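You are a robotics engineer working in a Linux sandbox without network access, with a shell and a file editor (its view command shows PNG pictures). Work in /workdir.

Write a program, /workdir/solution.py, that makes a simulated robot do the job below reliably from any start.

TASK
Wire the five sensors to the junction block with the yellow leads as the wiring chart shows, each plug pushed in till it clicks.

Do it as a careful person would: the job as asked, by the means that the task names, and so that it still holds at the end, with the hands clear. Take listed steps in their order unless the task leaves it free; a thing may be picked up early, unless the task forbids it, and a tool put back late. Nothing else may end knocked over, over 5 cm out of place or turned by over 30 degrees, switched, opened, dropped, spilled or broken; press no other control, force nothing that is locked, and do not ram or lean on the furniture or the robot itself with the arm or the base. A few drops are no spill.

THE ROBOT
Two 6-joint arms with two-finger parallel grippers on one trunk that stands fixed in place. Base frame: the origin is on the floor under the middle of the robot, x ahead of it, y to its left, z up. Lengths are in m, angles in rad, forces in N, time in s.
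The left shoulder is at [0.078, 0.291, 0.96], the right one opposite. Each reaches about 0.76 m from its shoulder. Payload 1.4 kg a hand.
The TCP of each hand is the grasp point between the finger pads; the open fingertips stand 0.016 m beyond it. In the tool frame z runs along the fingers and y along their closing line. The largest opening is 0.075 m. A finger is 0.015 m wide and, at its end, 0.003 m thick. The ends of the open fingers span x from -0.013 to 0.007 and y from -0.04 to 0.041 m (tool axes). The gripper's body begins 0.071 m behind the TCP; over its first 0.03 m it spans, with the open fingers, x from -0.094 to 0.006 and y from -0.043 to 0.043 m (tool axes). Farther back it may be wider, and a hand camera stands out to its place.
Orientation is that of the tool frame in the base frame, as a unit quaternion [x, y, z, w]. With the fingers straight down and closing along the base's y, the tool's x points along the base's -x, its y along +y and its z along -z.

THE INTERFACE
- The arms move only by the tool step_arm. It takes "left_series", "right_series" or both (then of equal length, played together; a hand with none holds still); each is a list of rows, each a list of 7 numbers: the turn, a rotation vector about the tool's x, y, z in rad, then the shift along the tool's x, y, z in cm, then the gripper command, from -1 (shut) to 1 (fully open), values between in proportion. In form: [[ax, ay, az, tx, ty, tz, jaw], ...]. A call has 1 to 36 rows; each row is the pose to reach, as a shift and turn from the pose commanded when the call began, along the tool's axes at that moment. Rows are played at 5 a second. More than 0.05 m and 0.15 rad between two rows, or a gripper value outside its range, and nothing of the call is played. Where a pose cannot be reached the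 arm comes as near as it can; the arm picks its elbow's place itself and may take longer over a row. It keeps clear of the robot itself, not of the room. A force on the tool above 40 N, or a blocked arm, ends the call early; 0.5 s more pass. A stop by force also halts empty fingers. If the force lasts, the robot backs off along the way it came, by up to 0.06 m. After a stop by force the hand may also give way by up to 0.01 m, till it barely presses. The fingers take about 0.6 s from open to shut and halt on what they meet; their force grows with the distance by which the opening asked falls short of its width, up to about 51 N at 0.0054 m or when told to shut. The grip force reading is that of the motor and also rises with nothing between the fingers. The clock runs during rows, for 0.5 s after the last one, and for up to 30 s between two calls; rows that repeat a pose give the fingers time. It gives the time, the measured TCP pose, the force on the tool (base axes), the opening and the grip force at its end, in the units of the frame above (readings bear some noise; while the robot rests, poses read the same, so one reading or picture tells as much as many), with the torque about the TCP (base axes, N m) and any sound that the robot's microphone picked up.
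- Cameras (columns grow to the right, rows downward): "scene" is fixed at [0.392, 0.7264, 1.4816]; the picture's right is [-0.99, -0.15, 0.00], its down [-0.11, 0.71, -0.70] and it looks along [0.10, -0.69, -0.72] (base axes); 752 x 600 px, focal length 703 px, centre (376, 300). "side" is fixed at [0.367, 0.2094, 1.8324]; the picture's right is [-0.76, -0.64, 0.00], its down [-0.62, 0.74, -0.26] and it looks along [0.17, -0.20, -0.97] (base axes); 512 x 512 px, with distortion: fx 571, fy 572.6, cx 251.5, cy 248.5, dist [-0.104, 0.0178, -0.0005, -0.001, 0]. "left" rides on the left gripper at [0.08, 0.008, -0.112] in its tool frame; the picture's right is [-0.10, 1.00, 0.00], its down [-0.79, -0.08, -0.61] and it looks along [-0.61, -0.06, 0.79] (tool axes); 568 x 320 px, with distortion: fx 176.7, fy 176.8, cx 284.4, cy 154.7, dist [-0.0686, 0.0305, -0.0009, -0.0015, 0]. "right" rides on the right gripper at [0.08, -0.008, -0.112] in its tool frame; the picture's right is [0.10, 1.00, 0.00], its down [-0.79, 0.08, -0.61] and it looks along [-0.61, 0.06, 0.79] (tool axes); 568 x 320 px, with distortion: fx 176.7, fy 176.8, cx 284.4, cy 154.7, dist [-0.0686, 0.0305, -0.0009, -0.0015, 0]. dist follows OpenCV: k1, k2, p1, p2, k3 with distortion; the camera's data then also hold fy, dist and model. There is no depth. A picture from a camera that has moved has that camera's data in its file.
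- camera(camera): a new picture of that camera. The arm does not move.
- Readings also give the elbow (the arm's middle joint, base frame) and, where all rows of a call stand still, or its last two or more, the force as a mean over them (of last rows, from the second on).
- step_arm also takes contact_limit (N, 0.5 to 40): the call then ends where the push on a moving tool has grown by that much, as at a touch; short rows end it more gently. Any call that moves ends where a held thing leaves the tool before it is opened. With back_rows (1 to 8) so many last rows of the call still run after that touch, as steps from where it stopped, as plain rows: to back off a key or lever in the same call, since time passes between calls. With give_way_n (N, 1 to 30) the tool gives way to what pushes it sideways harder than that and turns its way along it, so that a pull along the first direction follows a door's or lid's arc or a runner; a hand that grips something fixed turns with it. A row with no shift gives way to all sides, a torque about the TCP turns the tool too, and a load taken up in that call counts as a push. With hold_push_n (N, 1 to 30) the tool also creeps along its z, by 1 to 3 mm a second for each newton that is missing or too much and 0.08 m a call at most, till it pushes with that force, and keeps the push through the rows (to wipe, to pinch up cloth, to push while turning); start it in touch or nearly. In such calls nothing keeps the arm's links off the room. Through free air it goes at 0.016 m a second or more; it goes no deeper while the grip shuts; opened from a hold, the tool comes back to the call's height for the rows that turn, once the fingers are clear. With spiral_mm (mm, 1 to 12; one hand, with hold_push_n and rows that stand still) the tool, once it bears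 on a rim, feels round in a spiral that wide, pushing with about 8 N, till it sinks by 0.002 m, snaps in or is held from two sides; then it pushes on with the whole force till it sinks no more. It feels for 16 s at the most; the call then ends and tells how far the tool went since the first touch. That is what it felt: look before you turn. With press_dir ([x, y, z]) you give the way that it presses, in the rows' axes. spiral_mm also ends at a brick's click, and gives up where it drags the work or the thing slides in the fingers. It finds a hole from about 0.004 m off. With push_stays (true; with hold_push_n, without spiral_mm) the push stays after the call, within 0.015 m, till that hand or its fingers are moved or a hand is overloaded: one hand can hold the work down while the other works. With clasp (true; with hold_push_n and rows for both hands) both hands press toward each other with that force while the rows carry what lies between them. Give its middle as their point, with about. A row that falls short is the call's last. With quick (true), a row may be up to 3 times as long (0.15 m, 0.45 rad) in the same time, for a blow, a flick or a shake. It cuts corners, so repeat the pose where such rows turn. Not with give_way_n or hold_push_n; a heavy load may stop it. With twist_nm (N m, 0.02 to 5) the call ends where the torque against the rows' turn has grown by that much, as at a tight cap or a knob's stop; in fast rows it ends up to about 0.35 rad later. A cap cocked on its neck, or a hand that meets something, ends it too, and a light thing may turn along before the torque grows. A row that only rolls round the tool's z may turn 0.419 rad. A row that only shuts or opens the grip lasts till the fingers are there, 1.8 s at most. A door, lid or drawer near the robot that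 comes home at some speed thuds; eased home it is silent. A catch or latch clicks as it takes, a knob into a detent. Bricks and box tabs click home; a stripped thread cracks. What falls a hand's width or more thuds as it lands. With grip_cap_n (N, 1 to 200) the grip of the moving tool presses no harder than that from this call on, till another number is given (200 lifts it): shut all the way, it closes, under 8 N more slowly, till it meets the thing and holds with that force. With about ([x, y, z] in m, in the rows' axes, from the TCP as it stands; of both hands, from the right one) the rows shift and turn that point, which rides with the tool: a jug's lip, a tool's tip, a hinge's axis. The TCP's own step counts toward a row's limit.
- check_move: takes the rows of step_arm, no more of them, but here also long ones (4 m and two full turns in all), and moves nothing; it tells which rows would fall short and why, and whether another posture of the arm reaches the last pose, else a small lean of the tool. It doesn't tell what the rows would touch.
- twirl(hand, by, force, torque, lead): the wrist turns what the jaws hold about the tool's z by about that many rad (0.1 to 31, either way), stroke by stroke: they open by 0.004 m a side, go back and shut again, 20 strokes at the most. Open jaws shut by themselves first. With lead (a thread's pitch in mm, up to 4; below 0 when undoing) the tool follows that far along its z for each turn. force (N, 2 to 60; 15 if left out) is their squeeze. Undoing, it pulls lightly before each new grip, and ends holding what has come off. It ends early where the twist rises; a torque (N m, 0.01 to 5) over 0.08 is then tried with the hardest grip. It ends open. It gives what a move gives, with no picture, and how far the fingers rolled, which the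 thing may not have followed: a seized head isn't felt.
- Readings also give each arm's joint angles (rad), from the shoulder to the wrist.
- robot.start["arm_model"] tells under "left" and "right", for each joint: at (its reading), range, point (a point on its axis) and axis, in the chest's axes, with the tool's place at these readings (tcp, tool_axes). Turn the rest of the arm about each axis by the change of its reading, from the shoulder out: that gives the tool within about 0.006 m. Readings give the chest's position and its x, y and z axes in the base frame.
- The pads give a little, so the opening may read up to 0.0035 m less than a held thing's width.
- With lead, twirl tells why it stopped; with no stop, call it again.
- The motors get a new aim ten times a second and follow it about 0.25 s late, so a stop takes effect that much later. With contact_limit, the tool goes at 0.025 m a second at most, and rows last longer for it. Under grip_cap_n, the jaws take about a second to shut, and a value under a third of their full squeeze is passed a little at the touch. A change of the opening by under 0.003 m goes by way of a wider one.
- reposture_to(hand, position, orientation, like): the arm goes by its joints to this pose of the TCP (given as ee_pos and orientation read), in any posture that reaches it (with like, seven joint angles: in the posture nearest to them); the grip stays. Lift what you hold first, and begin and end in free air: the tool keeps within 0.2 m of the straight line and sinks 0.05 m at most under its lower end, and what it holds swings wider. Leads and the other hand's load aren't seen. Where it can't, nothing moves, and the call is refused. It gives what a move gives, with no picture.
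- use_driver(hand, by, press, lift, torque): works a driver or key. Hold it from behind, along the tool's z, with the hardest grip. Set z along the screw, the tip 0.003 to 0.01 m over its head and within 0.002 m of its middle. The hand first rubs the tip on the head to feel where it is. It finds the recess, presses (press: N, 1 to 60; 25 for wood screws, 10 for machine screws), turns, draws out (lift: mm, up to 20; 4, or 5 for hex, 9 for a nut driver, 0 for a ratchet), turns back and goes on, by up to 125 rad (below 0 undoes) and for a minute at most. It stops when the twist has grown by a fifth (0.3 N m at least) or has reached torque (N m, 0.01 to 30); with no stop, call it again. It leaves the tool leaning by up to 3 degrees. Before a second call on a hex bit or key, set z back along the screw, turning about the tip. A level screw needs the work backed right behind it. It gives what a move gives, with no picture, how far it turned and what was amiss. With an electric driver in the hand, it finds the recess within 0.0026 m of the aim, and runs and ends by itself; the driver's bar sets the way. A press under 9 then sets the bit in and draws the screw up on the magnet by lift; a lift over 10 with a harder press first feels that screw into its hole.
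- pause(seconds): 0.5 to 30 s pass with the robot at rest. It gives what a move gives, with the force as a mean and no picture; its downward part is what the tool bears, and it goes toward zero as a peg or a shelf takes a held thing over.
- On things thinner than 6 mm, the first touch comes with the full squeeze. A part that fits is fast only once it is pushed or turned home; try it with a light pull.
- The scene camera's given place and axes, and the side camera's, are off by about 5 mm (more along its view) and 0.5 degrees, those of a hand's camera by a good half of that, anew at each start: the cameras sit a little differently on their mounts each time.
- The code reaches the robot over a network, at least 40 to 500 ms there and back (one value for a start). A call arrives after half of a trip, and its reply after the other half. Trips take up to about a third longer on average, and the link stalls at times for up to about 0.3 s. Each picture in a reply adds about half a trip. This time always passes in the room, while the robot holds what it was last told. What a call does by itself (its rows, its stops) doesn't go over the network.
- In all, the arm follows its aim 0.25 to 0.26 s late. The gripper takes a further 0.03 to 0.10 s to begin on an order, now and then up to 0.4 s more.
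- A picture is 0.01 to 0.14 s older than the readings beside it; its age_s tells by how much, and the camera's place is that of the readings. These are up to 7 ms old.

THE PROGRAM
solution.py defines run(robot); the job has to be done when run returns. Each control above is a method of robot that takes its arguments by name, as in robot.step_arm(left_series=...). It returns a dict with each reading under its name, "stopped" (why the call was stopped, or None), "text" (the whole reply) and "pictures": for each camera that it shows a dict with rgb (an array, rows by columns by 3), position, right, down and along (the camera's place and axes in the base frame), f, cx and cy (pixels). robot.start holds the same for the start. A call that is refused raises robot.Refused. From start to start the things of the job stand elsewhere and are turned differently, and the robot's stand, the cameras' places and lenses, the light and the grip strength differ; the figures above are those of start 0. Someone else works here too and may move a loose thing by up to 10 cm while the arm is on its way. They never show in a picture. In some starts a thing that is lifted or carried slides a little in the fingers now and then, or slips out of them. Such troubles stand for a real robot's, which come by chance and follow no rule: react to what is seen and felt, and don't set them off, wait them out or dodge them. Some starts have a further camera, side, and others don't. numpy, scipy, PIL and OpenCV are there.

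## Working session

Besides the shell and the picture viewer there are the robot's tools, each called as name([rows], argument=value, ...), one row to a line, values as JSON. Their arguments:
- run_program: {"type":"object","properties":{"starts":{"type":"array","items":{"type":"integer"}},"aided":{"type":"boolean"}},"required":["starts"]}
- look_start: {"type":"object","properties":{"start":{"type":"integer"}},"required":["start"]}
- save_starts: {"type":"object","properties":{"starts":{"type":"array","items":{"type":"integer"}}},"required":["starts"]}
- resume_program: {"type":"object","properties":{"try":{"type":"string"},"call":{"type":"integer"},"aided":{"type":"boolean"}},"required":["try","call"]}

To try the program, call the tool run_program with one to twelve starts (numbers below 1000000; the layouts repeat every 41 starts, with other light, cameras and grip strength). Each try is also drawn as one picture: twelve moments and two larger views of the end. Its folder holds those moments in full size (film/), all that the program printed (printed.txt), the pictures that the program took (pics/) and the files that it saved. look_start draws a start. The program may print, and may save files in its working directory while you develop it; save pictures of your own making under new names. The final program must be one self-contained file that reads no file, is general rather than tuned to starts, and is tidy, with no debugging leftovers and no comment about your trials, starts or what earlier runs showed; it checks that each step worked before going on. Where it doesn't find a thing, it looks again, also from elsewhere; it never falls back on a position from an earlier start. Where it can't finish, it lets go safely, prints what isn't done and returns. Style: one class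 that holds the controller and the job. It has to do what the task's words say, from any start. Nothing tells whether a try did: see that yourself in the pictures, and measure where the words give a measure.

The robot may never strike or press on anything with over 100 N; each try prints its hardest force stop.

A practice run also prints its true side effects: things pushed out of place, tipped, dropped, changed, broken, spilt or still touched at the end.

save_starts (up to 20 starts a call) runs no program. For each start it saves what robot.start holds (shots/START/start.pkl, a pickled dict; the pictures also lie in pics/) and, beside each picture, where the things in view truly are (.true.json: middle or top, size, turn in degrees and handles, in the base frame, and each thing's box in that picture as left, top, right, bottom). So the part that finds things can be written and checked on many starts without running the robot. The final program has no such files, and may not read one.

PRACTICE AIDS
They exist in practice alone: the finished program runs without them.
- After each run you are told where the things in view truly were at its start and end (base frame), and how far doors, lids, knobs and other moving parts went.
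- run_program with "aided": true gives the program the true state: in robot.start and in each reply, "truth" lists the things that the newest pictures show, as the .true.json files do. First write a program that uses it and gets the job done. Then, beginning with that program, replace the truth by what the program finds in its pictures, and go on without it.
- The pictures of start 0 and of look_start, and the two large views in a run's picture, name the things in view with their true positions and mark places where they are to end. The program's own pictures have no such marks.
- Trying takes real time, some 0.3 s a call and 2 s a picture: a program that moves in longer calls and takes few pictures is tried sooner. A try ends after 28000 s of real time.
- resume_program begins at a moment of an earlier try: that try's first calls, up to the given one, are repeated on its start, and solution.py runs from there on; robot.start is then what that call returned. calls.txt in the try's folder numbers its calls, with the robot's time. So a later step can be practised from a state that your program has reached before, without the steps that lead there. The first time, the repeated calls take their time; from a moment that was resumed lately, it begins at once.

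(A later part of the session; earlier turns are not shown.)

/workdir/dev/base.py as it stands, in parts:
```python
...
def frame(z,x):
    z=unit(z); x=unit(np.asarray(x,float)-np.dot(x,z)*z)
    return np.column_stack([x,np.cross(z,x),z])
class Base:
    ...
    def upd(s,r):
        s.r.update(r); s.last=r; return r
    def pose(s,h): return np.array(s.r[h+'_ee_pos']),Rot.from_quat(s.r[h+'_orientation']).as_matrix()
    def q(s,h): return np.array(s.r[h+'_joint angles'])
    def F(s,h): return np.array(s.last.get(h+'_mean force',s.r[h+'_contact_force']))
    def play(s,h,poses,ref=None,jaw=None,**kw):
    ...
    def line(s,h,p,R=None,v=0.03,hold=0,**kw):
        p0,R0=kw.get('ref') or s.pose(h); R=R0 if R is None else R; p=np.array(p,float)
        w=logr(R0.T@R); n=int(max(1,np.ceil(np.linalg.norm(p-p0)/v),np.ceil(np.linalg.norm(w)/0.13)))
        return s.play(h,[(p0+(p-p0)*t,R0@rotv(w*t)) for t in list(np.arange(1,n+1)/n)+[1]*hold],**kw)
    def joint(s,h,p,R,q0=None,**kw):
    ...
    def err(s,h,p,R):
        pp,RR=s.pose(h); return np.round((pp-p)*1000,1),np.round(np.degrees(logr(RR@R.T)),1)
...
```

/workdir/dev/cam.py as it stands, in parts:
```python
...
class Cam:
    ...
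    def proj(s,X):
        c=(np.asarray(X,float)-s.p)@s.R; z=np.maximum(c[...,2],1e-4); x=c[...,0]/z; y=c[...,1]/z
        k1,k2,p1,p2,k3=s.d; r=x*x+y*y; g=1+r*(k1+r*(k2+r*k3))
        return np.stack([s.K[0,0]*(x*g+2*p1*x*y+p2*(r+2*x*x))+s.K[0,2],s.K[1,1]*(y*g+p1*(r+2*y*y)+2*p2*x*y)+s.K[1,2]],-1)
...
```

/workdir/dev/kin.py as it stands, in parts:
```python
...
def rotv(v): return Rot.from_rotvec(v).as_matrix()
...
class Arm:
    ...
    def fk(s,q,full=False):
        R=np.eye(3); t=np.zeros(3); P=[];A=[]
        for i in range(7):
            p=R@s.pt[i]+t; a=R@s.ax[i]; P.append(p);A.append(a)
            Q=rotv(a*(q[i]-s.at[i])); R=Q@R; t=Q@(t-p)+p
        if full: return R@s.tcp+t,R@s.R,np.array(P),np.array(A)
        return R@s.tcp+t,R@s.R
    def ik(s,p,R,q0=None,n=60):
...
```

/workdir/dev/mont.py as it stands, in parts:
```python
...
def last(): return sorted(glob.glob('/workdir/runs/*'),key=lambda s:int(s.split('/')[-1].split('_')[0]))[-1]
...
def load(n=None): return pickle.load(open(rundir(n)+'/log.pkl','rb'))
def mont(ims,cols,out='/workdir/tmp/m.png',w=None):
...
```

```bash
cd /workdir && cat > solution.py <<'EOF'
import sys; sys.path.insert(0,'/workdir/dev')
from base import *
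def run(robot):
    b=Base(robot); h='left'; a=b.arm[h]; cmd=b.pose(h); out=[]
    def go(p,R,tag,**kw):
        nonlocal cmd
        b.line(h,p,R,ref=cmd,**kw); cmd=(np.array(p,float),R); rec(tag)
    def rec(tag):
        qc,_=a.ik(*cmd,b.q(h)); qm,_=a.ik(*b.pose(h),b.q(h)); pp,RR,P,A=a.fk(qm,True)
        J=np.vstack([np.cross(A,pp-P).T,A.T]); tau=J.T@np.r_[b.F(h),b.r[h+'_ft_torque']]
        out.append((tag,qc,qm,b.q(h),tau,b.F(h)))
        print(tag,*b.err(h,*cmd),'dq',np.round((qc-qm)*1000)[[0,1,3,4,5,6]],'tau',np.round(tau,2)[[0,1,3,4,5,6]],b.F(h))
    R=frame([0.5,0,-0.87],[-1,0,0]); p=np.array([0.42,0.2,0.86])
    go(p,R,'go',jaw=-1)
    for k in range(3): b.upd(robot.pause(seconds=1)); rec('pause')
    for ax in range(3):
        for d in (20,0,1,2,4,6,9,12,11,10,8,6,3,0):
            go(p+np.eye(3)[ax]*d/1000,R,f'{ax} {d:2d}',hold=2)
    for ax in range(3):
        for d in (0.1,0): go(p,rotv(np.eye(3)[ax]*d)@R,f'r{ax} {d}',hold=2)
    p=np.array([0.36,0.2,0.80]); go(p,R,'up',hold=2)
    for z in (0.765,0.755,0.75,0.745,0.74,0.73,0.72,0.71,0.73,0.75,0.78): go([0.36,0.2,z],R,f'z{z}',v=0.005,hold=2)
    b.line(h,[0.36,0.2,0.72],R,ref=cmd,v=0.004,contact_limit=5); print(b.last['text'][:400]); rec('touch')
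    b.line(h,b.pose(h)[0]+[0,0,0.02],hold=2);print(b.pose(h)[0],b.F(h))
    pickle.dump(out,open('out.pkl','wb'))
EOF
```

```text
(no output)
```

run_program(starts=[0])

```text
start 0: the program ran to its end; ended at 99 s after 66 calls; force stops 1, the hardest at 42 N; side effects: none; picture: runs/006_start0/film.png
truly, at the start (base frame, m): sensor lead middle [0.532, 0.096, 0.743]; sensor plug middle [0.506, 0.372, 0.747], turned -171.0 degrees; sensor plug middle [0.557, -0.18, 0.747], turned 17.0 degrees; sensor lead middle [0.594, -0.066, 0.743]; sensor plug middle [0.583, 0.2, 0.747], turned 19.0 degrees; sensor plug middle [0.59, -0.336, 0.747], turned 11.0 degrees; sensor lead middle [0.631, -0.052, 0.743]; sensor plug middle [0.63, 0.225, 0.747], turned 6.0 degrees; sensor plug middle [0.631, -0.33, 0.747], turned 4.0 degrees; sensor lead middle [0.575, 0.084, 0.744]; sensor plug middle [0.543, 0.359, 0.747], turned 1.0 degrees; sensor plug middle [0.611, -0.19, 0.747], turned -87.0 degrees; sensor lead middle [0.72, -0.034, 0.743]; sensor plug middle [0.751, 0.241, 0.747], turned -5.0 degrees; sensor plug middle [0.69, -0.31, 0.747], turned -6.0 degrees; foot bush middle [0.447, -0.558, 0.755], turned 180.0 degrees
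truly, at the end (base frame, m): sensor lead middle [0.532, 0.096, 0.743]; sensor plug middle [0.506, 0.372, 0.747], turned -171.0 degrees; sensor plug middle [0.557, -0.18, 0.747], turned 17.0 degrees; sensor lead middle [0.594, -0.066, 0.743]; sensor plug middle [0.583, 0.2, 0.747], turned 19.0 degrees; sensor plug middle [0.59, -0.336, 0.747], turned 11.0 degrees; sensor lead middle [0.631, -0.052, 0.743]; sensor plug middle [0.63, 0.225, 0.747], turned 6.0 degrees; sensor plug middle [0.631, -0.33, 0.747], turned 4.0 degrees; sensor lead middle [0.575, 0.084, 0.744]; sensor plug middle [0.543, 0.359, 0.747], turned 1.0 degrees; sensor plug middle [0.611, -0.19, 0.747], turned -87.0 degrees; sensor lead middle [0.72, -0.034, 0.743]; sensor plug middle [0.751, 0.241, 0.747], turned -5.0 degrees; sensor plug middle [0.69, -0.31, 0.747], turned -6.0 degrees; foot bush middle [0.447, -0.558, 0.755], turned 180.0 degrees
05 -0.2   0.58  0.19 -0.12] [-9.89  2.7  24.46]
STOPPED stopped in row 5 (left hand): the force on the tool passed its limit at 42 N (the readings are from after the stop); the commanded pose is now the measured one
   >> stops so far: 1, the hardest at 42 N
   >> stopped in row 5 (left hand): the force on the tool passed its limit at 42 N (the readings are from after the stop); the commanded pose is now the measured one
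z0.73 [-0.1  0.3 26. ] [ 0.3  0.1 -0.1] dq [  -1.  114.    9. -127.   -3.    1.] tau [ 0.67 -8.11 -0.84  0.67  0.22 -0.16] [-14.98   2.74  38.14]
   >> stops so far: 1, the hardest at 42 N
z0.72 [ 0.   0.4 35.2] [0.2 0.1 0.1] dq [  -1.  157.    9. -168.   -3.   -0.] tau [ 0.22 -4.49 -0.11  0.6   0.12 -0.06] [-9.09  2.21 22.09]
   >> stops so far: 1, the hardest at 42 N
z0.71 [-1.7  1.1 42.1] [ 0.7  0.3 -0. ] dq [  -4.  192.    4. -206.  -10.    1.] tau [ 0.34 -7.09 -0.53  0.73  0.26 -0.13] [-12.89   3.07  34.17]
   >> stops so far: 1, the hardest at 42 N
z0.73 [ 0.1  0.3 25.9] [ 0.5 -0.1 -0.1] dq [  -4.  114.    8. -122.   -9.    2.] tau [ 0.33 -1.84 -0.03  0.23 -0.04 -0.01] [-4.11  0.25  8.95]
   >> stops so far: 1, the hardest at 42 N
z0.75 [-3.6  1.7 16.3] [ 0.7  0.6 -0. ] dq [ -4.  75.   7. -95.  -9.   1.] tau [ 0.09  0.73  0.5   0.15 -0.05  0.  ] [-0.05 -0.3  -2.68]
   >> stops so far: 1, the hardest at 42 N
z0.78 [-3.   0.6 16. ] [ 0.6  0.6 -0.1] dq [ -6.  63.  19. -96.  -8.  -1.] tau [-0.07  0.74  0.66  0.18  0.02 -0.  ] [-0.18  0.25 -2.63]
STOPPED stopped in row 15 (left hand): the force on the tool changed by as much as was asked; the commanded pose now lies on the row's line, as far along as the tool got
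   >> stops so far: 1, the hardest at 42 N
   >> stopped in row 15 (left hand): the force on the tool changed by as much as was asked; the commanded pose now lies on the row's line, as far along as the tool got
clock: 97.2
left_ee_pos: [0.3632, 0.1982, 0.7564]
left_orientation: [0.001, 0.965, 0.002, 0.261]
left_contact_force: [0.9, -0.2, 0.6]
left_ft_torque: [0.04, 0.03, 0.0]
left_opening: 0.0
left_gripper_force: 0.1
left_joint angles: [0.379, 0.372, 0.0, 2.487, -0.213, 1.763, 0.33]
left_elbow: [0.168, 0.2569, 1.206]
right_ee_pos: [0.2623, -0.4677, 1.0147]
right_orientation: [0.002, 1.0, -0.006, -0.002]

touch [  3.2  -1.8 -23.6] [ 0.3 -0.4 -0.1] dq [  -6. -105.   -7.  116.   -8.   -1.] tau [-0.03 -0.32 -0.49 -0.21  0.05 -0.01] [ 0.9 -0.2  0.6]
   >> stops so far: 1, the hardest at 42 N
[0.3578 0.2016 0.7705] [-0.05 -0.39 -2.46]
```

```bash
cd /workdir && sed 's/  */ /g' runs/006_start0/printed.txt | head -52
```

```text
go [ 0.5 -4.9 2.8] [-0.7 -0.2 -0.3] dq [-7. 4. 5. -2. 9. -7.] tau [ 0.8 -0.85 -0.87 -0.22 -0.34 0.13] [-0.1 -2.3 2.6]
pause [ 0.5 -4.8 2.8] [-0.7 -0.2 -0.3] dq [-7. 4. 5. -2. 9. -7.] tau [-0. -0.45 -0.37 -0.06 -0.01 0.06] [-0.06 -0.11 1.43]
pause [ 0.4 -4.7 2.7] [-0.7 -0.2 -0.3] dq [-7. 4. 5. -2. 9. -7.] tau [ 0.16 -0.59 -0.59 -0.19 -0.08 0.04] [ 0.19 -0.53 1.63]
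pause [ 0.4 -4.6 2.5] [-0.7 -0.2 -0.3] dq [-7. 4. 4. -1. 9. -6.] tau [ 0.06 -0.38 -0.29 -0.02 -0.07 0.03] [-0.12 -0.13 1.28]
0 20 [-2.2 -0.3 -2.6] [-0.1 -0. 0.1] dq [ -2. 2. -15. 13. 0. -4.] tau [ 0.14 0.36 1.22 0.76 -0.04 0.04] [-3.46 0.36 -0.13]
0 0 [-0.1 0.1 -6.7] [ 0.1 1.1 -0.2] dq [ 3. -24. 7. 0. 7. 4.] tau [-0.05 0.01 -0.94 -0.69 0.01 0.03] [ 3.39 -0.8 -0.93]
0 1 [-1.1 0.1 -6.7] [ 0.1 1.1 -0.2] dq [ 2. -21. 3. 1. 7. 3.] tau [-0.01 0.19 -0.5 -0.45 -0.01 0.02] [ 2.31 -0.59 -1.22]
0 2 [-2.1 0.3 -6.7] [ 0.1 1.1 -0.2] dq [ 2. -18. -2. 2. 7. 3.] tau [ 0.09 0.08 -0.3 -0.25 -0.08 0.02] [ 1.27 -0.54 -0.57]
0 4 [-3.9 0.2 -6.7] [ 0.1 1.1 -0.2] dq [ -0. -12. -9. 3. 6. 1.] tau [-0.03 0.38 0.58 0.28 -0.01 -0.07] [-0.88 0.49 -0.79]
0 6 [-5. 0.3 -5.6] [ 0. 0.9 -0.1] dq [ -1. -5. -14. 3. 4. -1.] tau [-0.15 0.5 1.04 0.6 0.07 -0.04] [-2.07 0.95 -0.67]
0 9 [-3. -1.1 -1.6] [-0.2 0.2 -0.2] dq [ -3. 4. -11. 4. 4. -2.] tau [-0.04 0.6 1.19 0.65 0. -0.08] [-2.4 0.9 -1. ]
0 12 [-1.2 -1.5 1.9] [-0.3 -0.5 -0.1] dq [ -4. 12. -11. 8. 2. -3.] tau [-0.03 0.44 1.34 0.83 -0.01 -0.04] [-3.45 1.04 -0.29]
0 11 [-0.5 -2.2 2. ] [-0.3 -0.5 -0.1] dq [-5. 10. -7. 6. 1. -4.] tau [ 0.07 0.02 0.33 0.22 -0.02 -0.01] [-1.17 0.13 0.18]
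0 10 [ 0.6 -2.1 2. ] [-0.3 -0.5 -0.1] dq [-4. 6. -2. 5. 2. -3.] tau [-0. -0.02 0.23 0.15 -0.02 -0.02] [-0.9 0.34 0.16]
0 8 [ 2.6 -1.8 2. ] [-0.3 -0.5 -0.1] dq [-1. -0. 6. 4. 3. -1.] tau [-0.01 -0.1 -0.14 -0.08 -0.02 0.03] [ 0.22 -0.06 0.15]
0 6 [ 4.3 -2. 1.9] [-0.3 -0.4 -0.1] dq [ 0. -7. 15. 0. 4. -0.] tau [-0.07 -0.32 -0.91 -0.59 0.01 0.03] [ 2.3 -0.44 0.16]
0 3 [ 2. -1.1 -2.8] [-0.1 0.3 -0.3] dq [ 1. -16. 10. 1. 5. 3.] tau [-0.04 -0.1 -0.96 -0.7 0. 0.05] [ 3.1 -0.78 -0.68]
0 0 [ 0.4 -0.4 -4. ] [-0.1 0.7 -0.3] dq [ 2. -17. 7. -1. 7. 4.] tau [-0.11 -0.1 -1.06 -0.75 0.03 0. ] [ 3.58 -0.61 -0.67]
1 20 [-0.9 -0.3 -2.5] [0.4 0.8 0.1] dq [ -4. -13. 10. -13. -6. -3.] tau [ 0.21 -0.21 -1.27 -0.87 -0.11 0.09] [ 3.76 -1.51 -0.53]
1 0 [-1.8 -0.8 0.4] [-0.2 0.2 -0.4] dq [-0. 5. -3. -4. 8. 4.] tau [-0.22 0.57 1.49 0.89 0.06 -0.09] [-3.35 1.68 -0.62]
1 1 [-1.5 -1.3 0.5] [-0.3 0.1 -0.3] dq [-2. 5. -4. -1. 6. 1.] tau [-0.02 0.39 0.86 0.49 -0.04 -0.04] [-1.83 0.69 -0.56]
1 2 [-1.4 -1.5 0.7] [-0.3 0.1 -0.2] dq [-2. 5. -2. -2. 5. -2.] tau [-0.06 0.2 0.52 0.31 0.05 -0.01] [-1.22 0.45 -0.21]
1 4 [-1.1 -2.3 0.4] [-0.3 0.1 -0.2] dq [-4. 2. -1. -2. 4. -4.] tau [ 0.15 -0.23 -0.13 0.01 -0.05 0.04] [-0.36 -0.4 0.76]
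1 6 [-0.5 -2.6 0.7] [-0.1 0.1 -0. ] dq [-7. -0. 4. -6. -1. -7.] tau [ 0.1 -0.01 -0.01 0.01 -0.02 0.05] [-0.09 -0.38 0.06]
1 9 [ 0.6 -0.3 0.5] [0.1 0.1 0. ] dq [-1. -3. 6. -6. -2. -1.] tau [ 0.23 -0.23 -0.45 -0.23 -0.1 0.06] [ 0.71 -0.91 0.45]
1 12 [ 0.8 -0.3 0.2] [0.3 0.2 0.3] dq [ -3. -6. 10. -10. -7. -5.] tau [ 0.31 -0.28 -0.99 -0.61 -0.12 0.13] [ 2.42 -1.66 0.11]
1 11 [0.7 0.3 0.1] [0.3 0.2 0.2] dq [-1. -6. 9. -9. -6. -2.] tau [ 0.16 -0.12 -0.27 -0.15 -0.05 0. ] [ 0.51 -0.55 0.18]
1 10 [0.6 1.2 0. ] [0.3 0.2 0.2] dq [ 2. -4. 7. -8. -4. 0.] tau [ 0.12 -0.21 -0.2 -0.05 0. 0.01] [-0.02 -0.42 0.62]
1 8 [0.2 2.1 0.2] [ 0.3 0.2 -0.1] dq [ 5. -1. 4. -7. 0. 7.] tau [-0.25 -0.16 -0.05 0.04 0.14 -0.03] [-0.11 0.68 0.59]
1 6 [-0.1 3. 0.1] [ 0.3 0.2 -0.2] dq [ 7. 0. 1. -5. 2. 11.] tau [-0.13 0.2 0.33 0.19 0.11 -0.11] [-0.41 0.64 -0.33]
1 3 [-0.8 2.4 0. ] [ 0.1 0.2 -0.3] dq [ 7. 3. -2. -3. 6. 11.] tau [-0.1 0.02 0.31 0.23 0.08 -0.11] [-0.91 0.7 0.24]
1 0 [-1.7 1.5 0.2] [-0.1 0.2 -0.4] dq [ 5. 6. -6. -2. 9. 9.] tau [-0.29 0.18 0.65 0.42 0.14 -0.1 ] [-1.5 1.32 -0.02]
2 20 [-4.5 2. -9.9] [ 0.1 1.2 -0.4] dq [ 5. -13. -21. 15. 10. 9.] tau [-0.03 0.88 0.69 0.11 -0. -0.03] [ 0.24 0.11 -2.68]
2 0 [ 2.3 -0.1 6.4] [-0.5 -0.7 -0.4] dq [ 5. 14. 6. -5. 10. 8.] tau [-0.05 -0.73 -0.66 -0.18 0.04 -0.03] [0.23 0.17 2.09]
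2 1 [ 2.2 -0.4 5.4] [-0.4 -0.6 -0.3] dq [ 3. 11. 7. -4. 7. 6.] tau [-0.2 -0.21 -0.12 -0. 0.08 -0.05] [-0.04 0.64 0.65]
2 2 [ 2.1 -0.3 4.2] [-0.4 -0.6 -0.3] dq [3. 9. 3. 1. 7. 7.] tau [-0.16 -0.13 0.28 0.24 0.05 -0.02] [-1.27 0.81 0.63]
2 4 [ 2.1 -0.2 2.3] [-0.4 -0.6 -0.3] dq [ 4. 5. -1. 8. 8. 7.] tau [-0.08 -0.03 0.23 0.14 0.02 -0.02] [-0.86 0.52 0.12]
2 6 [ 1.4 -0.2 0.2] [-0.4 -0.4 -0.3] dq [ 4. 1. -4. 12. 9. 6.] tau [-0.07 -0.01 0.06 -0. 0.07 -0.05] [-0.2 0.33 -0.11]
2 9 [-0.5 0.6 -3.3] [-0.3 0.1 -0.3] dq [ 4. -4. -10. 15. 9. 6.] tau [-0.03 0.48 0.71 0.28 -0.01 -0.01] [-1.07 0.4 -1.3 ]
2 12 [-2.3 1.3 -6.4] [-0.1 0.6 -0.5] dq [ 5. -9. -15. 16. 11. 10.] tau [-0.14 0.89 0.97 0.32 0.05 -0.06] [-0.65 0.66 -2.48]
2 11 [-2.2 1.2 -5.3] [-0.1 0.6 -0.5] dq [ 5. -7. -12. 11. 11. 10.] tau [-0.13 0.49 0.61 0.24 0.05 -0.03] [-0.6 0.56 -1.27]
2 10 [-1.8 1.2 -4.1] [-0.1 0.5 -0.4] dq [ 5. -5. -10. 9. 10. 8.] tau [-0.15 0.29 0.48 0.24 0.01 -0.02] [-0.7 0.68 -0.61]
2 8 [-1.8 1.1 -2.1] [-0.1 0.5 -0.4] dq [ 5. -1. -6. 1. 9. 8.] tau [-0.17 0.17 0.65 0.44 0.05 -0.08] [-1.61 1.06 0.05]
2 6 [-2.2 0.5 0. ] [-0.1 0.5 -0.4] dq [ 3. 4. -2. -7. 8. 6.] tau [-0.07 -0.14 0.12 0.15 0. -0.01] [-0.79 0.44 0.64]
2 3 [-0.5 0.4 2.7] [-0.2 0.3 -0.3] dq [ 4. 4. 8. -17. 8. 5.] tau [-0.14 -0.23 0.17 0.26 0.03 -0.03] [-1.14 0.75 1.1 ]
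2 0 [ 1.3 -0.3 5.1] [-0.4 -0.1 -0.5] dq [ 4. 8. 11. -14. 10. 8.] tau [-0.14 -0.51 -0.28 0.03 0.07 -0.06] [-0.37 0.6 1.7 ]
r0 0.1 [-1.3 -0.6 1.2] [-0.3 -0.3 -0.2] dq [ -1. 11. -10. 6. 5. 1.] tau [-0.23 0.55 1.55 0.95 0.07 -0.08] [-3.62 1.74 -0.47]
r0 0 [-0.5 -0.4 -2.7] [ 0.6 0.7 -0.3] dq [ -4. -13. 9. -10. -4. 4.] tau [ 0.18 -0.34 -1.27 -0.82 -0.09 0.05] [ 3.35 -1.37 -0.03]
r1 0.1 [ 0.7 -0.6 3.2] [ 0. -0.9 -0.2] dq [-3. 13. -8. 9. -5. 3.] tau [ 0.01 0.36 1.21 0.76 0.02 -0.01] [-3.33 0.83 -0.29]
r1 0 [-0.7 0.6 -3.7] [0.2 1.1 0.2] dq [ 2. -17. 11. -13. 2. -2.] tau [-0.01 -0.17 -1.25 -0.88 -0.03 0.04] [ 3.93 -1. -0.68]
r2 0.1 [-0.3 0.2 -3.4] [-0.2 0.4 -0.3] dq [ 3. -9. -2. 6. 8. 6.] tau [-0.27 0.28 0.29 0.07 0.09 -0.07] [ 0.03 0.87 -0.87]
r2 0 [-0.5 -0.3 -3.9] [0.3 0.8 0.3] dq [ -2. -17. 9. -8. -4. -7.] tau [ 0.29 0.1 -0.46 -0.39 -0.11 0.07] [ 1.65 -1.36 -0.83]
```

```bash
cd /workdir && cat > solution.py <<'EOF'
import sys; sys.path.insert(0,'/workdir/dev')
from base import *
J6=[0,1,3,4,5,6]
def run(robot):
    f=open('out.txt','w')
    b=Base(robot)
    for h,sg in (('left',1),('right',-1)):
        a=b.arm[h]; cmd=b.pose(h); rng=np.random.default_rng(0)
        def qm(): return a.ik(*b.pose(h),b.q(h))[0]
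        def goq(qs,tag,tgt=None):
            nonlocal cmd
            P=[a.fk(q) for q in qs]; b.play(h,P,ref=cmd,jaw=-1); cmd=P[-1]; tgt=qs[-1] if tgt is None else tgt
            print(tag,b.err(h,*a.fk(tgt))[0],'dq',np.round((tgt-qm())*1000).astype(int)[J6],b.F(h),file=f)
        for p in ([0.33,0.2*sg,0.85],[0.5,0.02*sg,0.85]):
            R=frame([0.5,0,-0.87],[-1,0,0]); b.line(h,p,R,ref=cmd); cmd=(np.array(p),R)
            q0,_=a.ik(*cmd,b.q(h)); one=np.array([1,1,0,1,1,1,1.]); print(h,p,file=f)
            for s in (1,-1):
                goq([q0+s*one*0.06],'fast%d'%s)
                goq([q0+s*one*0.06*(1-t) for t in np.arange(1,7)/6],'slow%d'%-s)
            for s,(A0,A1,n,rep) in zip((1,-1,1,-1),((0.03,0.004,12,1),(0.03,0.004,12,1),(0.022,0.004,8,2),(0.022,0.004,8,2))):
                bb=np.array([.6,1,0,1,1,.6,.6])
                goq([q0+s*one*0.05]*2+[q0+bb*A*(-1)**k for k,A in enumerate(np.linspace(A0,A1,n)) for _ in range(rep)]+[q0],f'dither{rep}')
        b.joint(h,[0.25,sg*0.5,1.0],frame([0.3,0,-1],[-1,0,0]))
    f.close()
EOF
```

```text
(no output)
```

run_program(starts=[0,1], aided=true)

```text
start 0: the program crashed; ended at 2 s after 2 calls; force stops 0; side effects: none; picture: runs/007_start0/film.png
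truly, at the start (base frame, m): sensor lead middle [0.532, 0.096, 0.743]; sensor plug middle [0.506, 0.372, 0.747], turned -171.0 degrees; sensor plug middle [0.557, -0.18, 0.747], turned 17.0 degrees; sensor lead middle [0.594, -0.066, 0.743]; sensor plug middle [0.583, 0.2, 0.747], turned 19.0 degrees; sensor plug middle [0.59, -0.336, 0.747], turned 11.0 degrees; sensor lead middle [0.631, -0.052, 0.743]; sensor plug middle [0.63, 0.225, 0.747], turned 6.0 degrees; sensor plug middle [0.631, -0.33, 0.747], turned 4.0 degrees; sensor lead middle [0.575, 0.084, 0.744]; sensor plug middle [0.543, 0.359, 0.747], turned 1.0 degrees; sensor plug middle [0.611, -0.19, 0.747], turned -87.0 degrees; sensor lead middle [0.72, -0.034, 0.743]; sensor plug middle [0.751, 0.241, 0.747], turned -5.0 degrees; sensor plug middle [0.69, -0.31, 0.747], turned -6.0 degrees; foot bush middle [0.447, -0.558, 0.755], turned 180.0 degrees
truly, at the end (base frame, m): sensor lead middle [0.532, 0.096, 0.743]; sensor plug middle [0.506, 0.372, 0.747], turned -171.0 degrees; sensor plug middle [0.557, -0.18, 0.747], turned 17.0 degrees; sensor lead middle [0.594, -0.066, 0.743]; sensor plug middle [0.583, 0.2, 0.747], turned 19.0 degrees; sensor plug middle [0.59, -0.336, 0.747], turned 11.0 degrees; sensor lead middle [0.631, -0.052, 0.743]; sensor plug middle [0.63, 0.225, 0.747], turned 6.0 degrees; sensor plug middle [0.631, -0.33, 0.747], turned 4.0 degrees; sensor lead middle [0.575, 0.084, 0.744]; sensor plug middle [0.543, 0.359, 0.747], turned 1.0 degrees; sensor plug middle [0.611, -0.19, 0.747], turned -87.0 degrees; sensor lead middle [0.72, -0.034, 0.743]; sensor plug middle [0.751, 0.241, 0.747], turned -5.0 degrees; sensor plug middle [0.69, -0.31, 0.747], turned -6.0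 degrees; foot bush middle [0.447, -0.558, 0.755], turned 180.0 degrees
Traceback (most recent call last):
  File "solution.py", line 18, in run
    goq([q0+s*one*0.06],'fast%d'%s)
    ~~~^^^^^^^^^^^^^^^^^^^^^^^^^^^^
  File "solution.py", line 12, in goq
    P=[a.fk(q) for q in qs]; b.play(h,P,ref=cmd,jaw=-1); cmd=P[-1]; tgt=qs[-1] if tgt is None else tgt
                             ~~~~~~^^^^^^^^^^^^^^^^^^^^
  File "/workdir/dev/base.py", line 25, in play
    r=s.upd(s.robot.step_arm(**{h+'_series':rows},**kw))
            ~~~~~~~~~~~~~~~~^^^^^^^^^^^^^^^^^^^^^^^^^^^
Refused: row 1 steps farther than a row can; nothing moved

start 1: the program crashed; ended at 2 s after 2 calls; force stops 0; side effects: none; picture: runs/007_start1/film.png
truly, at the start (base frame, m): sensor lead middle [0.427, 0.189, 0.743]; sensor plug middle [0.438, 0.466, 0.747], turned 5.0 degrees; sensor plug middle [0.402, -0.087, 0.747], turned 1.0 degrees; sensor lead middle [0.411, 0.005, 0.746]; sensor plug middle [0.377, 0.275, 0.747], turned 175.0 degrees; sensor plug middle [0.493, -0.258, 0.747], turned 13.0 degrees; sensor lead middle [0.484, 0.271, 0.743]; sensor plug middle [0.471, 0.549, 0.747], turned 11.0 degrees; sensor plug middle [0.499, -0.006, 0.747], turned 8.0 degrees; sensor lead middle [0.466, 0.081, 0.743]; sensor plug middle [0.5, 0.354, 0.747], turned -102.0 degrees; sensor plug middle [0.419, -0.191, 0.747], turned -5.0 degrees; sensor lead middle [0.559, 0.254, 0.743]; sensor plug middle [0.537, 0.53, 0.747], turned 5.0 degrees; sensor plug middle [0.58, -0.023, 0.747], turned 5.0 degrees; spacer sleeve middle [0.342, -0.408, 0.767], turned 180.0 degrees
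truly, at the end (base frame, m): sensor lead middle [0.427, 0.189, 0.743]; sensor plug middle [0.438, 0.466, 0.747], turned 5.0 degrees; sensor plug middle [0.402, -0.087, 0.747], turned 1.0 degrees; sensor lead middle [0.411, 0.005, 0.746]; sensor plug middle [0.377, 0.275, 0.747], turned 175.0 degrees; sensor plug middle [0.493, -0.258, 0.747], turned 13.0 degrees; sensor lead middle [0.484, 0.271, 0.743]; sensor plug middle [0.471, 0.549, 0.747], turned 11.0 degrees; sensor plug middle [0.499, -0.006, 0.747], turned 8.0 degrees; sensor lead middle [0.466, 0.081, 0.743]; sensor plug middle [0.5, 0.354, 0.747], turned -102.0 degrees; sensor plug middle [0.419, -0.191, 0.747], turned -5.0 degrees; sensor lead middle [0.559, 0.254, 0.743]; sensor plug middle [0.537, 0.53, 0.747], turned 5.0 degrees; sensor plug middle [0.58, -0.023, 0.747], turned 5.0 degrees; spacer sleeve middle [0.342, -0.408, 0.767], turned 180.0 degrees
Traceback (most recent call last):
  File "solution.py", line 18, in run
    goq([q0+s*one*0.06],'fast%d'%s)
    ~~~^^^^^^^^^^^^^^^^^^^^^^^^^^^^
  File "solution.py", line 12, in goq
    P=[a.fk(q) for q in qs]; b.play(h,P,ref=cmd,jaw=-1); cmd=P[-1]; tgt=qs[-1] if tgt is None else tgt
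                             ~~~~~~^^^^^^^^^^^^^^^^^^^^
  File "/workdir/dev/base.py", line 25, in play
    r=s.upd(s.robot.step_arm(**{h+'_series':rows},**kw))
            ~~~~~~~~~~~~~~~~^^^^^^^^^^^^^^^^^^^^^^^^^^^
Refused: row 1 steps farther than a row can; nothing moved
```

```bash
cd /workdir && paste <(sed 's/  */ /g' runs/007_start0/out.txt) <(sed 's/  */ /g' runs/007_start1/out.txt | cut -d' ' -f2-)
```

```text
left [0.33, 0.2, 0.85]	[0.33, 0.2, 0.85]
```

```bash
cd /workdir && sed -i 's/one=np.array(\[1,1,0,1,1,1,1.\])/one=np.array([1,1,0,-1,1,1,1.])*0.8/; s/bb=np.array(\[.6,1,0,1,1,.6,.6\])/bb=np.array([.6,1,0,-1,1,.6,.6])/' solution.py
```

```text
(no output)
```

run_program(starts=[0,1], aided=true)

```text
start 0: the program ran to its end; ended at 109 s after 38 calls; force stops 0; side effects: none; picture: runs/008_start0/film.png
truly, at the start (base frame, m): sensor lead middle [0.532, 0.096, 0.743]; sensor plug middle [0.506, 0.372, 0.747], turned -171.0 degrees; sensor plug middle [0.557, -0.18, 0.747], turned 17.0 degrees; sensor lead middle [0.594, -0.066, 0.743]; sensor plug middle [0.583, 0.2, 0.747], turned 19.0 degrees; sensor plug middle [0.59, -0.336, 0.747], turned 11.0 degrees; sensor lead middle [0.631, -0.052, 0.743]; sensor plug middle [0.63, 0.225, 0.747], turned 6.0 degrees; sensor plug middle [0.631, -0.33, 0.747], turned 4.0 degrees; sensor lead middle [0.575, 0.084, 0.744]; sensor plug middle [0.543, 0.359, 0.747], turned 1.0 degrees; sensor plug middle [0.611, -0.19, 0.747], turned -87.0 degrees; sensor lead middle [0.72, -0.034, 0.743]; sensor plug middle [0.751, 0.241, 0.747], turned -5.0 degrees; sensor plug middle [0.69, -0.31, 0.747], turned -6.0 degrees; foot bush middle [0.447, -0.558, 0.755], turned 180.0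 degrees
truly, at the end (base frame, m): sensor lead middle [0.532, 0.096, 0.743]; sensor plug middle [0.506, 0.372, 0.747], turned -171.0 degrees; sensor plug middle [0.557, -0.18, 0.747], turned 17.0 degrees; sensor lead middle [0.594, -0.066, 0.743]; sensor plug middle [0.583, 0.2, 0.747], turned 19.0 degrees; sensor plug middle [0.59, -0.336, 0.747], turned 11.0 degrees; sensor lead middle [0.631, -0.052, 0.743]; sensor plug middle [0.63, 0.225, 0.747], turned 6.0 degrees; sensor plug middle [0.631, -0.33, 0.747], turned 4.0 degrees; sensor lead middle [0.575, 0.084, 0.744]; sensor plug middle [0.543, 0.359, 0.747], turned 1.0 degrees; sensor plug middle [0.611, -0.19, 0.747], turned -87.0 degrees; sensor lead middle [0.72, -0.034, 0.743]; sensor plug middle [0.751, 0.241, 0.747], turned -5.0 degrees; sensor plug middle [0.69, -0.31, 0.747], turned -6.0 degrees; foot bush middle [0.447, -0.558, 0.755], turned 180.0 degrees

start 1: the program ran to its end; ended at 103 s after 38 calls; force stops 0; side effects: none; picture: runs/008_start1/film.png
truly, at the start (base frame, m): sensor lead middle [0.427, 0.189, 0.743]; sensor plug middle [0.438, 0.466, 0.747], turned 5.0 degrees; sensor plug middle [0.402, -0.087, 0.747], turned 1.0 degrees; sensor lead middle [0.411, 0.005, 0.746]; sensor plug middle [0.377, 0.275, 0.747], turned 175.0 degrees; sensor plug middle [0.493, -0.258, 0.747], turned 13.0 degrees; sensor lead middle [0.484, 0.271, 0.743]; sensor plug middle [0.471, 0.549, 0.747], turned 11.0 degrees; sensor plug middle [0.499, -0.006, 0.747], turned 8.0 degrees; sensor lead middle [0.466, 0.081, 0.743]; sensor plug middle [0.5, 0.354, 0.747], turned -102.0 degrees; sensor plug middle [0.419, -0.191, 0.747], turned -5.0 degrees; sensor lead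 middle [0.559, 0.254, 0.743]; sensor plug middle [0.537, 0.53, 0.747], turned 5.0 degrees; sensor plug middle [0.58, -0.023, 0.747], turned 5.0 degrees; spacer sleeve middle [0.342, -0.408, 0.767], turned 180.0 degrees
truly, at the end (base frame, m): sensor lead middle [0.427, 0.189, 0.743]; sensor plug middle [0.438, 0.466, 0.747], turned 5.0 degrees; sensor plug middle [0.402, -0.087, 0.747], turned 1.0 degrees; sensor lead middle [0.411, 0.005, 0.746]; sensor plug middle [0.377, 0.275, 0.747], turned 175.0 degrees; sensor plug middle [0.493, -0.258, 0.747], turned 13.0 degrees; sensor lead middle [0.484, 0.271, 0.743]; sensor plug middle [0.471, 0.549, 0.747], turned 11.0 degrees; sensor plug middle [0.499, -0.006, 0.747], turned 8.0 degrees; sensor lead middle [0.466, 0.081, 0.743]; sensor plug middle [0.5, 0.354, 0.747], turned -102.0 degrees; sensor plug middle [0.419, -0.191, 0.747], turned -5.0 degrees; sensor lead middle [0.559, 0.254, 0.743]; sensor plug middle [0.537, 0.53, 0.747], turned 5.0 degrees; sensor plug middle [0.58, -0.023, 0.747], turned 5.0 degrees; guide bush middle [0.297, -0.498, 0.753], turned 180.0 degrees
```

```bash
cd /workdir && paste <(sed 's/  */ /g' runs/008_start0/out.txt) <(sed 's/  */ /g' runs/008_start1/out.txt | cut -d' ' -f2-)
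```

```text
left [0.33, 0.2, 0.85]	[0.33, 0.2, 0.85]
fast1 [-2. -0.8 -1.1] dq [ -3 9 -17 16 6 3] [-2.3 2.2 0.5]	[-1.7 0.4 0.8] dq [ 4 12 -9 1 10 5] [-2.5 3.2 0.1]
slow-1 [-0.4 -0.4 -1.5] dq [ -6 -12 8 -8 -10 -9] [ 1.8 -2.3 0.1]	[-0.3 0.5 -1.4] dq [ -3 -14 12 -14 -9 -9] [ 2. -1.5 -0.8]
fast-1 [-0.8 -0.8 -1.7] dq [ -9 -11 6 -7 -12 -13] [ 1.2 -1.7 1. ]	[-0.7 -0.8 -1.2] dq [ -9 -9 5 -7 -12 -9] [ 3.3 -2.5 0. ]
slow1 [-1.1 -0.4 -0.9] dq [ 3 9 -16 18 11 5] [-0.8 0.8 2.4]	[-0.7 1. -0. ] dq [ 7 10 -11 10 9 7] [-0.8 1.6 -0.5]
dither1 [-0.6 -0.6 -1.1] dq [-5 -2 -3 4 -4 -2] [-1.1 -0.3 -0.2]	[-0.9 0.8 -1.6] dq [ 1 -3 -3 2 0 1] [ 0.9 -0.4 0.2]
dither1 [-1.7 1.7 -1.9] dq [ 3 -3 -4 -2 1 2] [ 0.7 -0.6 -1.4]	[-1.2 1.9 -0.5] dq [ 6 4 -5 -2 4 3] [ 0.7 -0.7 -0.2]
dither2 [-0.9 0.2 -2.1] dq [ 0 -5 -4 5 2 0] [-0.5 0.5 0.3]	[-0.5 0.2 -0.6] dq [ 0 1 -4 3 -1 -2] [-1.4 0.1 1.2]
dither2 [ 0.4 -0.2 -0.6] dq [ 2 -7 6 -5 2 -4] [ 0.5 -0.7 -0.1]	[-0.7 -0.7 -1. ] dq [-5 -3 -1 1 -3 -4] [0.4 0.7 0.2]
left [0.5, 0.02, 0.85]	[0.5, 0.02, 0.85]
fast1 [ 0.7 -3.4 6.6] dq [ -3 6 15 -11 5 0] [-4.2 5.1 -0.9]	[ 0.8 -1.9 4.9] dq [ 0 12 -4 7 8 2] [-5.8 6.9 -0.6]
slow-1 [-3.5 1. -9.3] dq [ -4 -22 8 -15 -6 -7] [ 0.8 -1.8 -2.3]	[-2.1 0.4 -8.1] dq [ -3 -21 10 -12 -4 -5] [ 5.5 -5.9 0.9]
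fast-1 [-1. 0.4 -6.8] dq [ -2 -24 20 -20 -7 -4] [ 4. -2.6 -1. ]	[-2.3 1.1 -5.9] dq [ -5 -13 2 -9 -17 -9] [ 6.4 -6.3 0.9]
slow1 [0.9 0.1 4.5] dq [ 3 14 -9 9 8 5] [-5.5 5. -2. ]	[0.5 1.4 5.9] dq [ 7 21 -17 10 16 8] [-3.1 1.8 -0.2]
dither1 [-0.7 0.6 -2.6] dq [ 0 -3 -4 2 0 -3] [-2.1 1.2 -1. ]	[-2. -0. -2.8] dq [-1 -2 -5 1 5 1] [-1.6 0.2 -1.5]
dither1 [-0.4 0.8 -1.8] dq [ 1 -3 -2 0 1 2] [-1.2 1.7 -0.4]	[ 1.5 -0.6 2.4] dq [ 1 -1 11 -6 1 3] [ 2.1 -0.6 1.5]
dither2 [-0.2 0.4 -5.4] dq [ 0 -14 5 -2 -1 -3] [ 2.9 -1.7 -0.7]	[ 0.3 2.1 -4.5] dq [ 4 -6 -6 8 0 3] [ 1.5 -0.9 -0.6]
dither2 [-1.7 0.4 -2.9] dq [-1 -3 -4 -1 -1 -5] [ 0.9 -0.5 0.7]	[1. 0.6 4. ] dq [ 3 7 2 -3 1 -1] [-0.5 0.8 0.9]
right [0.33, -0.2, 0.85]	[0.33, -0.2, 0.85]
fast1 [-4.8 -2.9 -1.8] dq [ 4 17 -24 8 6 6] [-1.6 -2.4 -0.7]	[-1.7 -3.7 0.4] dq [ 13 19 -18 9 12 19] [-2. -2.6 -1. ]
slow-1 [-1.1 -1. -0.4] dq [ -6 -8 10 -19 -14 -8] [ 1.3 2.2 -0.7]	[-1.6 -0.3 -2.4] dq [-4 -8 0 -2 -6 -2] [-0.6 0.3 -0.8]
fast-1 [-2.3 -0.3 -0.1] dq [ -4 2 2 -14 -6 -7] [3.9 2.2 1. ]	[-1.3 0.1 -1.8] dq [-10 -12 7 -12 -16 -7] [2.5 1.7 0.2]
slow1 [-0.3 -0.8 0.4] dq [ 8 10 -10 9 11 8] [-1.6 -2. 1.5]	[ 0.1 -0.2 0.3] dq [ 3 7 -8 10 6 9] [-2.4 -2. -0.8]
dither1 [-0.6 -0.3 -0.9] dq [ 1 -1 -3 3 2 4] [ 0.2 0.4 -1.1]	[ 0.4 0.3 -1. ] dq [-3 -7 3 1 -4 0] [-0.1 0.6 0.5]
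dither1 [-0.3 -0.5 -2. ] dq [ 0 -9 1 1 0 4] [-0.3 0.5 -1.2]	[-0.4 -0.1 -1.2] dq [-2 -4 -1 2 -3 4] [-0.3 1. -1.4]
dither2 [-0.6 0. -1.5] dq [-1 -5 -1 1 0 1] [ 0.7 0.4 -1.1]	[-0.9 -1.1 -2.4] dq [ 2 -7 -3 3 0 5] [-0.1 -0.2 0.2]
dither2 [-1.1 0.3 -0.8] dq [-2 -1 -1 -2 1 0] [ 0.2 0.3 -0.7]	[-0.6 -0.7 -1.3] dq [ 0 -3 -3 3 -3 2] [-0.5 -1.3 0.3]
right [0.5, -0.02, 0.85]	[0.5, -0.02, 0.85]
fast1 [-1.4 1.9 2.7] dq [ -4 15 -18 15 4 2] [-0.9 -0.2 0.5]	[2.3 0.4 3.5] dq [ 5 12 -10 18 12 14] [-3.5 -2.9 -0.1]
slow-1 [ -3.2 0.2 -10.1] dq [ -7 -25 9 -11 -11 -9] [ 4. 1.8 -1. ]	[ -1.8 -0.5 -10.5] dq [ -4 -29 14 -12 -10 -10] [ 1.9 1.9 -0.6]
fast-1 [-1.9 0.1 -6.4] dq [ -5 -21 17 -19 -12 -8] [3.8 3.3 0.6]	[-1. -2. -7.1] dq [ -1 -20 12 -14 -9 -2] [ 1.7 2. -0.3]
slow1 [1.4 0.2 5.2] dq [ 3 13 -6 8 7 6] [-5.1 -4. -0.1]	[ 2.5 -0.7 5.2] dq [ 6 11 0 4 10 10] [-6.5 -5.2 -1.4]
dither1 [-2.3 -1.1 -5.6] dq [-1 -8 -6 1 -1 1] [-0.7 0.1 -1. ]	[-1.1 0.5 -3. ] dq [-2 -9 6 -6 1 3] [2.8 2.5 0. ]
dither1 [-1.1 0.4 0.3] dq [-2 3 -4 1 -1 -2] [3.4 3.2 0.5]	[0.8 0.3 0.6] dq [ 0 -1 4 -1 -1 3] [0.4 0.1 0.2]
dither2 [-1.9 -1.1 -3.7] dq [-1 -3 -8 3 -1 2] [ 1. -0.5 -0.2]	[-3.1 -1. -7.8] dq [ -2 -11 -9 4 -1 4] [-3.9 -2.7 -1.3]
dither2 [ 0.1 -1.4 0.6] dq [ 1 2 0 -3 -3 0] [-2.2 -1.6 -0.2]	[-0.6 -0.5 -0.3] dq [-1 2 -5 2 -2 2] [-2. -1.3 -0.4]
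```

```bash
cd /workdir && cat > dev/t1.py <<'EOF'
import sys; sys.path.insert(0,'/workdir/dev')
from reg0 import *; from mont import *
np.set_printoptions(precision=1,suppress=True,linewidth=170)
ims=[]
for i in range(12):
    d=pickle.load(open(f'/workdir/shots/{i}/start.pkl','rb')); h='left'
    c=Cam(d['pictures'][h]); p=np.array(d[h+'_ee_pos']); R=Rot.from_quat(d[h+'_orientation']).as_matrix()
    uv=c.proj(p+np.array([[0.007,s*0.039,0.016] for s in(1,-1)]+[[0.007,s*0.039,-0.03] for s in(1,-1)])@R.T)
    im=cv2.resize(c.rgb[115:185,220:350],None,fx=4,fy=4,interpolation=cv2.INTER_CUBIC); im=(255*(im/255)**0.7).astype(np.uint8)
    for u in uv: cv2.circle(im,tuple(((u-[220,115]+0.5)*4).astype(int)),2,(255,0,0),-1)
    ims.append(lab(im,f'{i} {R.T@(c.p-p)*1000}'))
mont(ims,3)
EOF
python3 dev/t1.py
```

```text
(no output)
```

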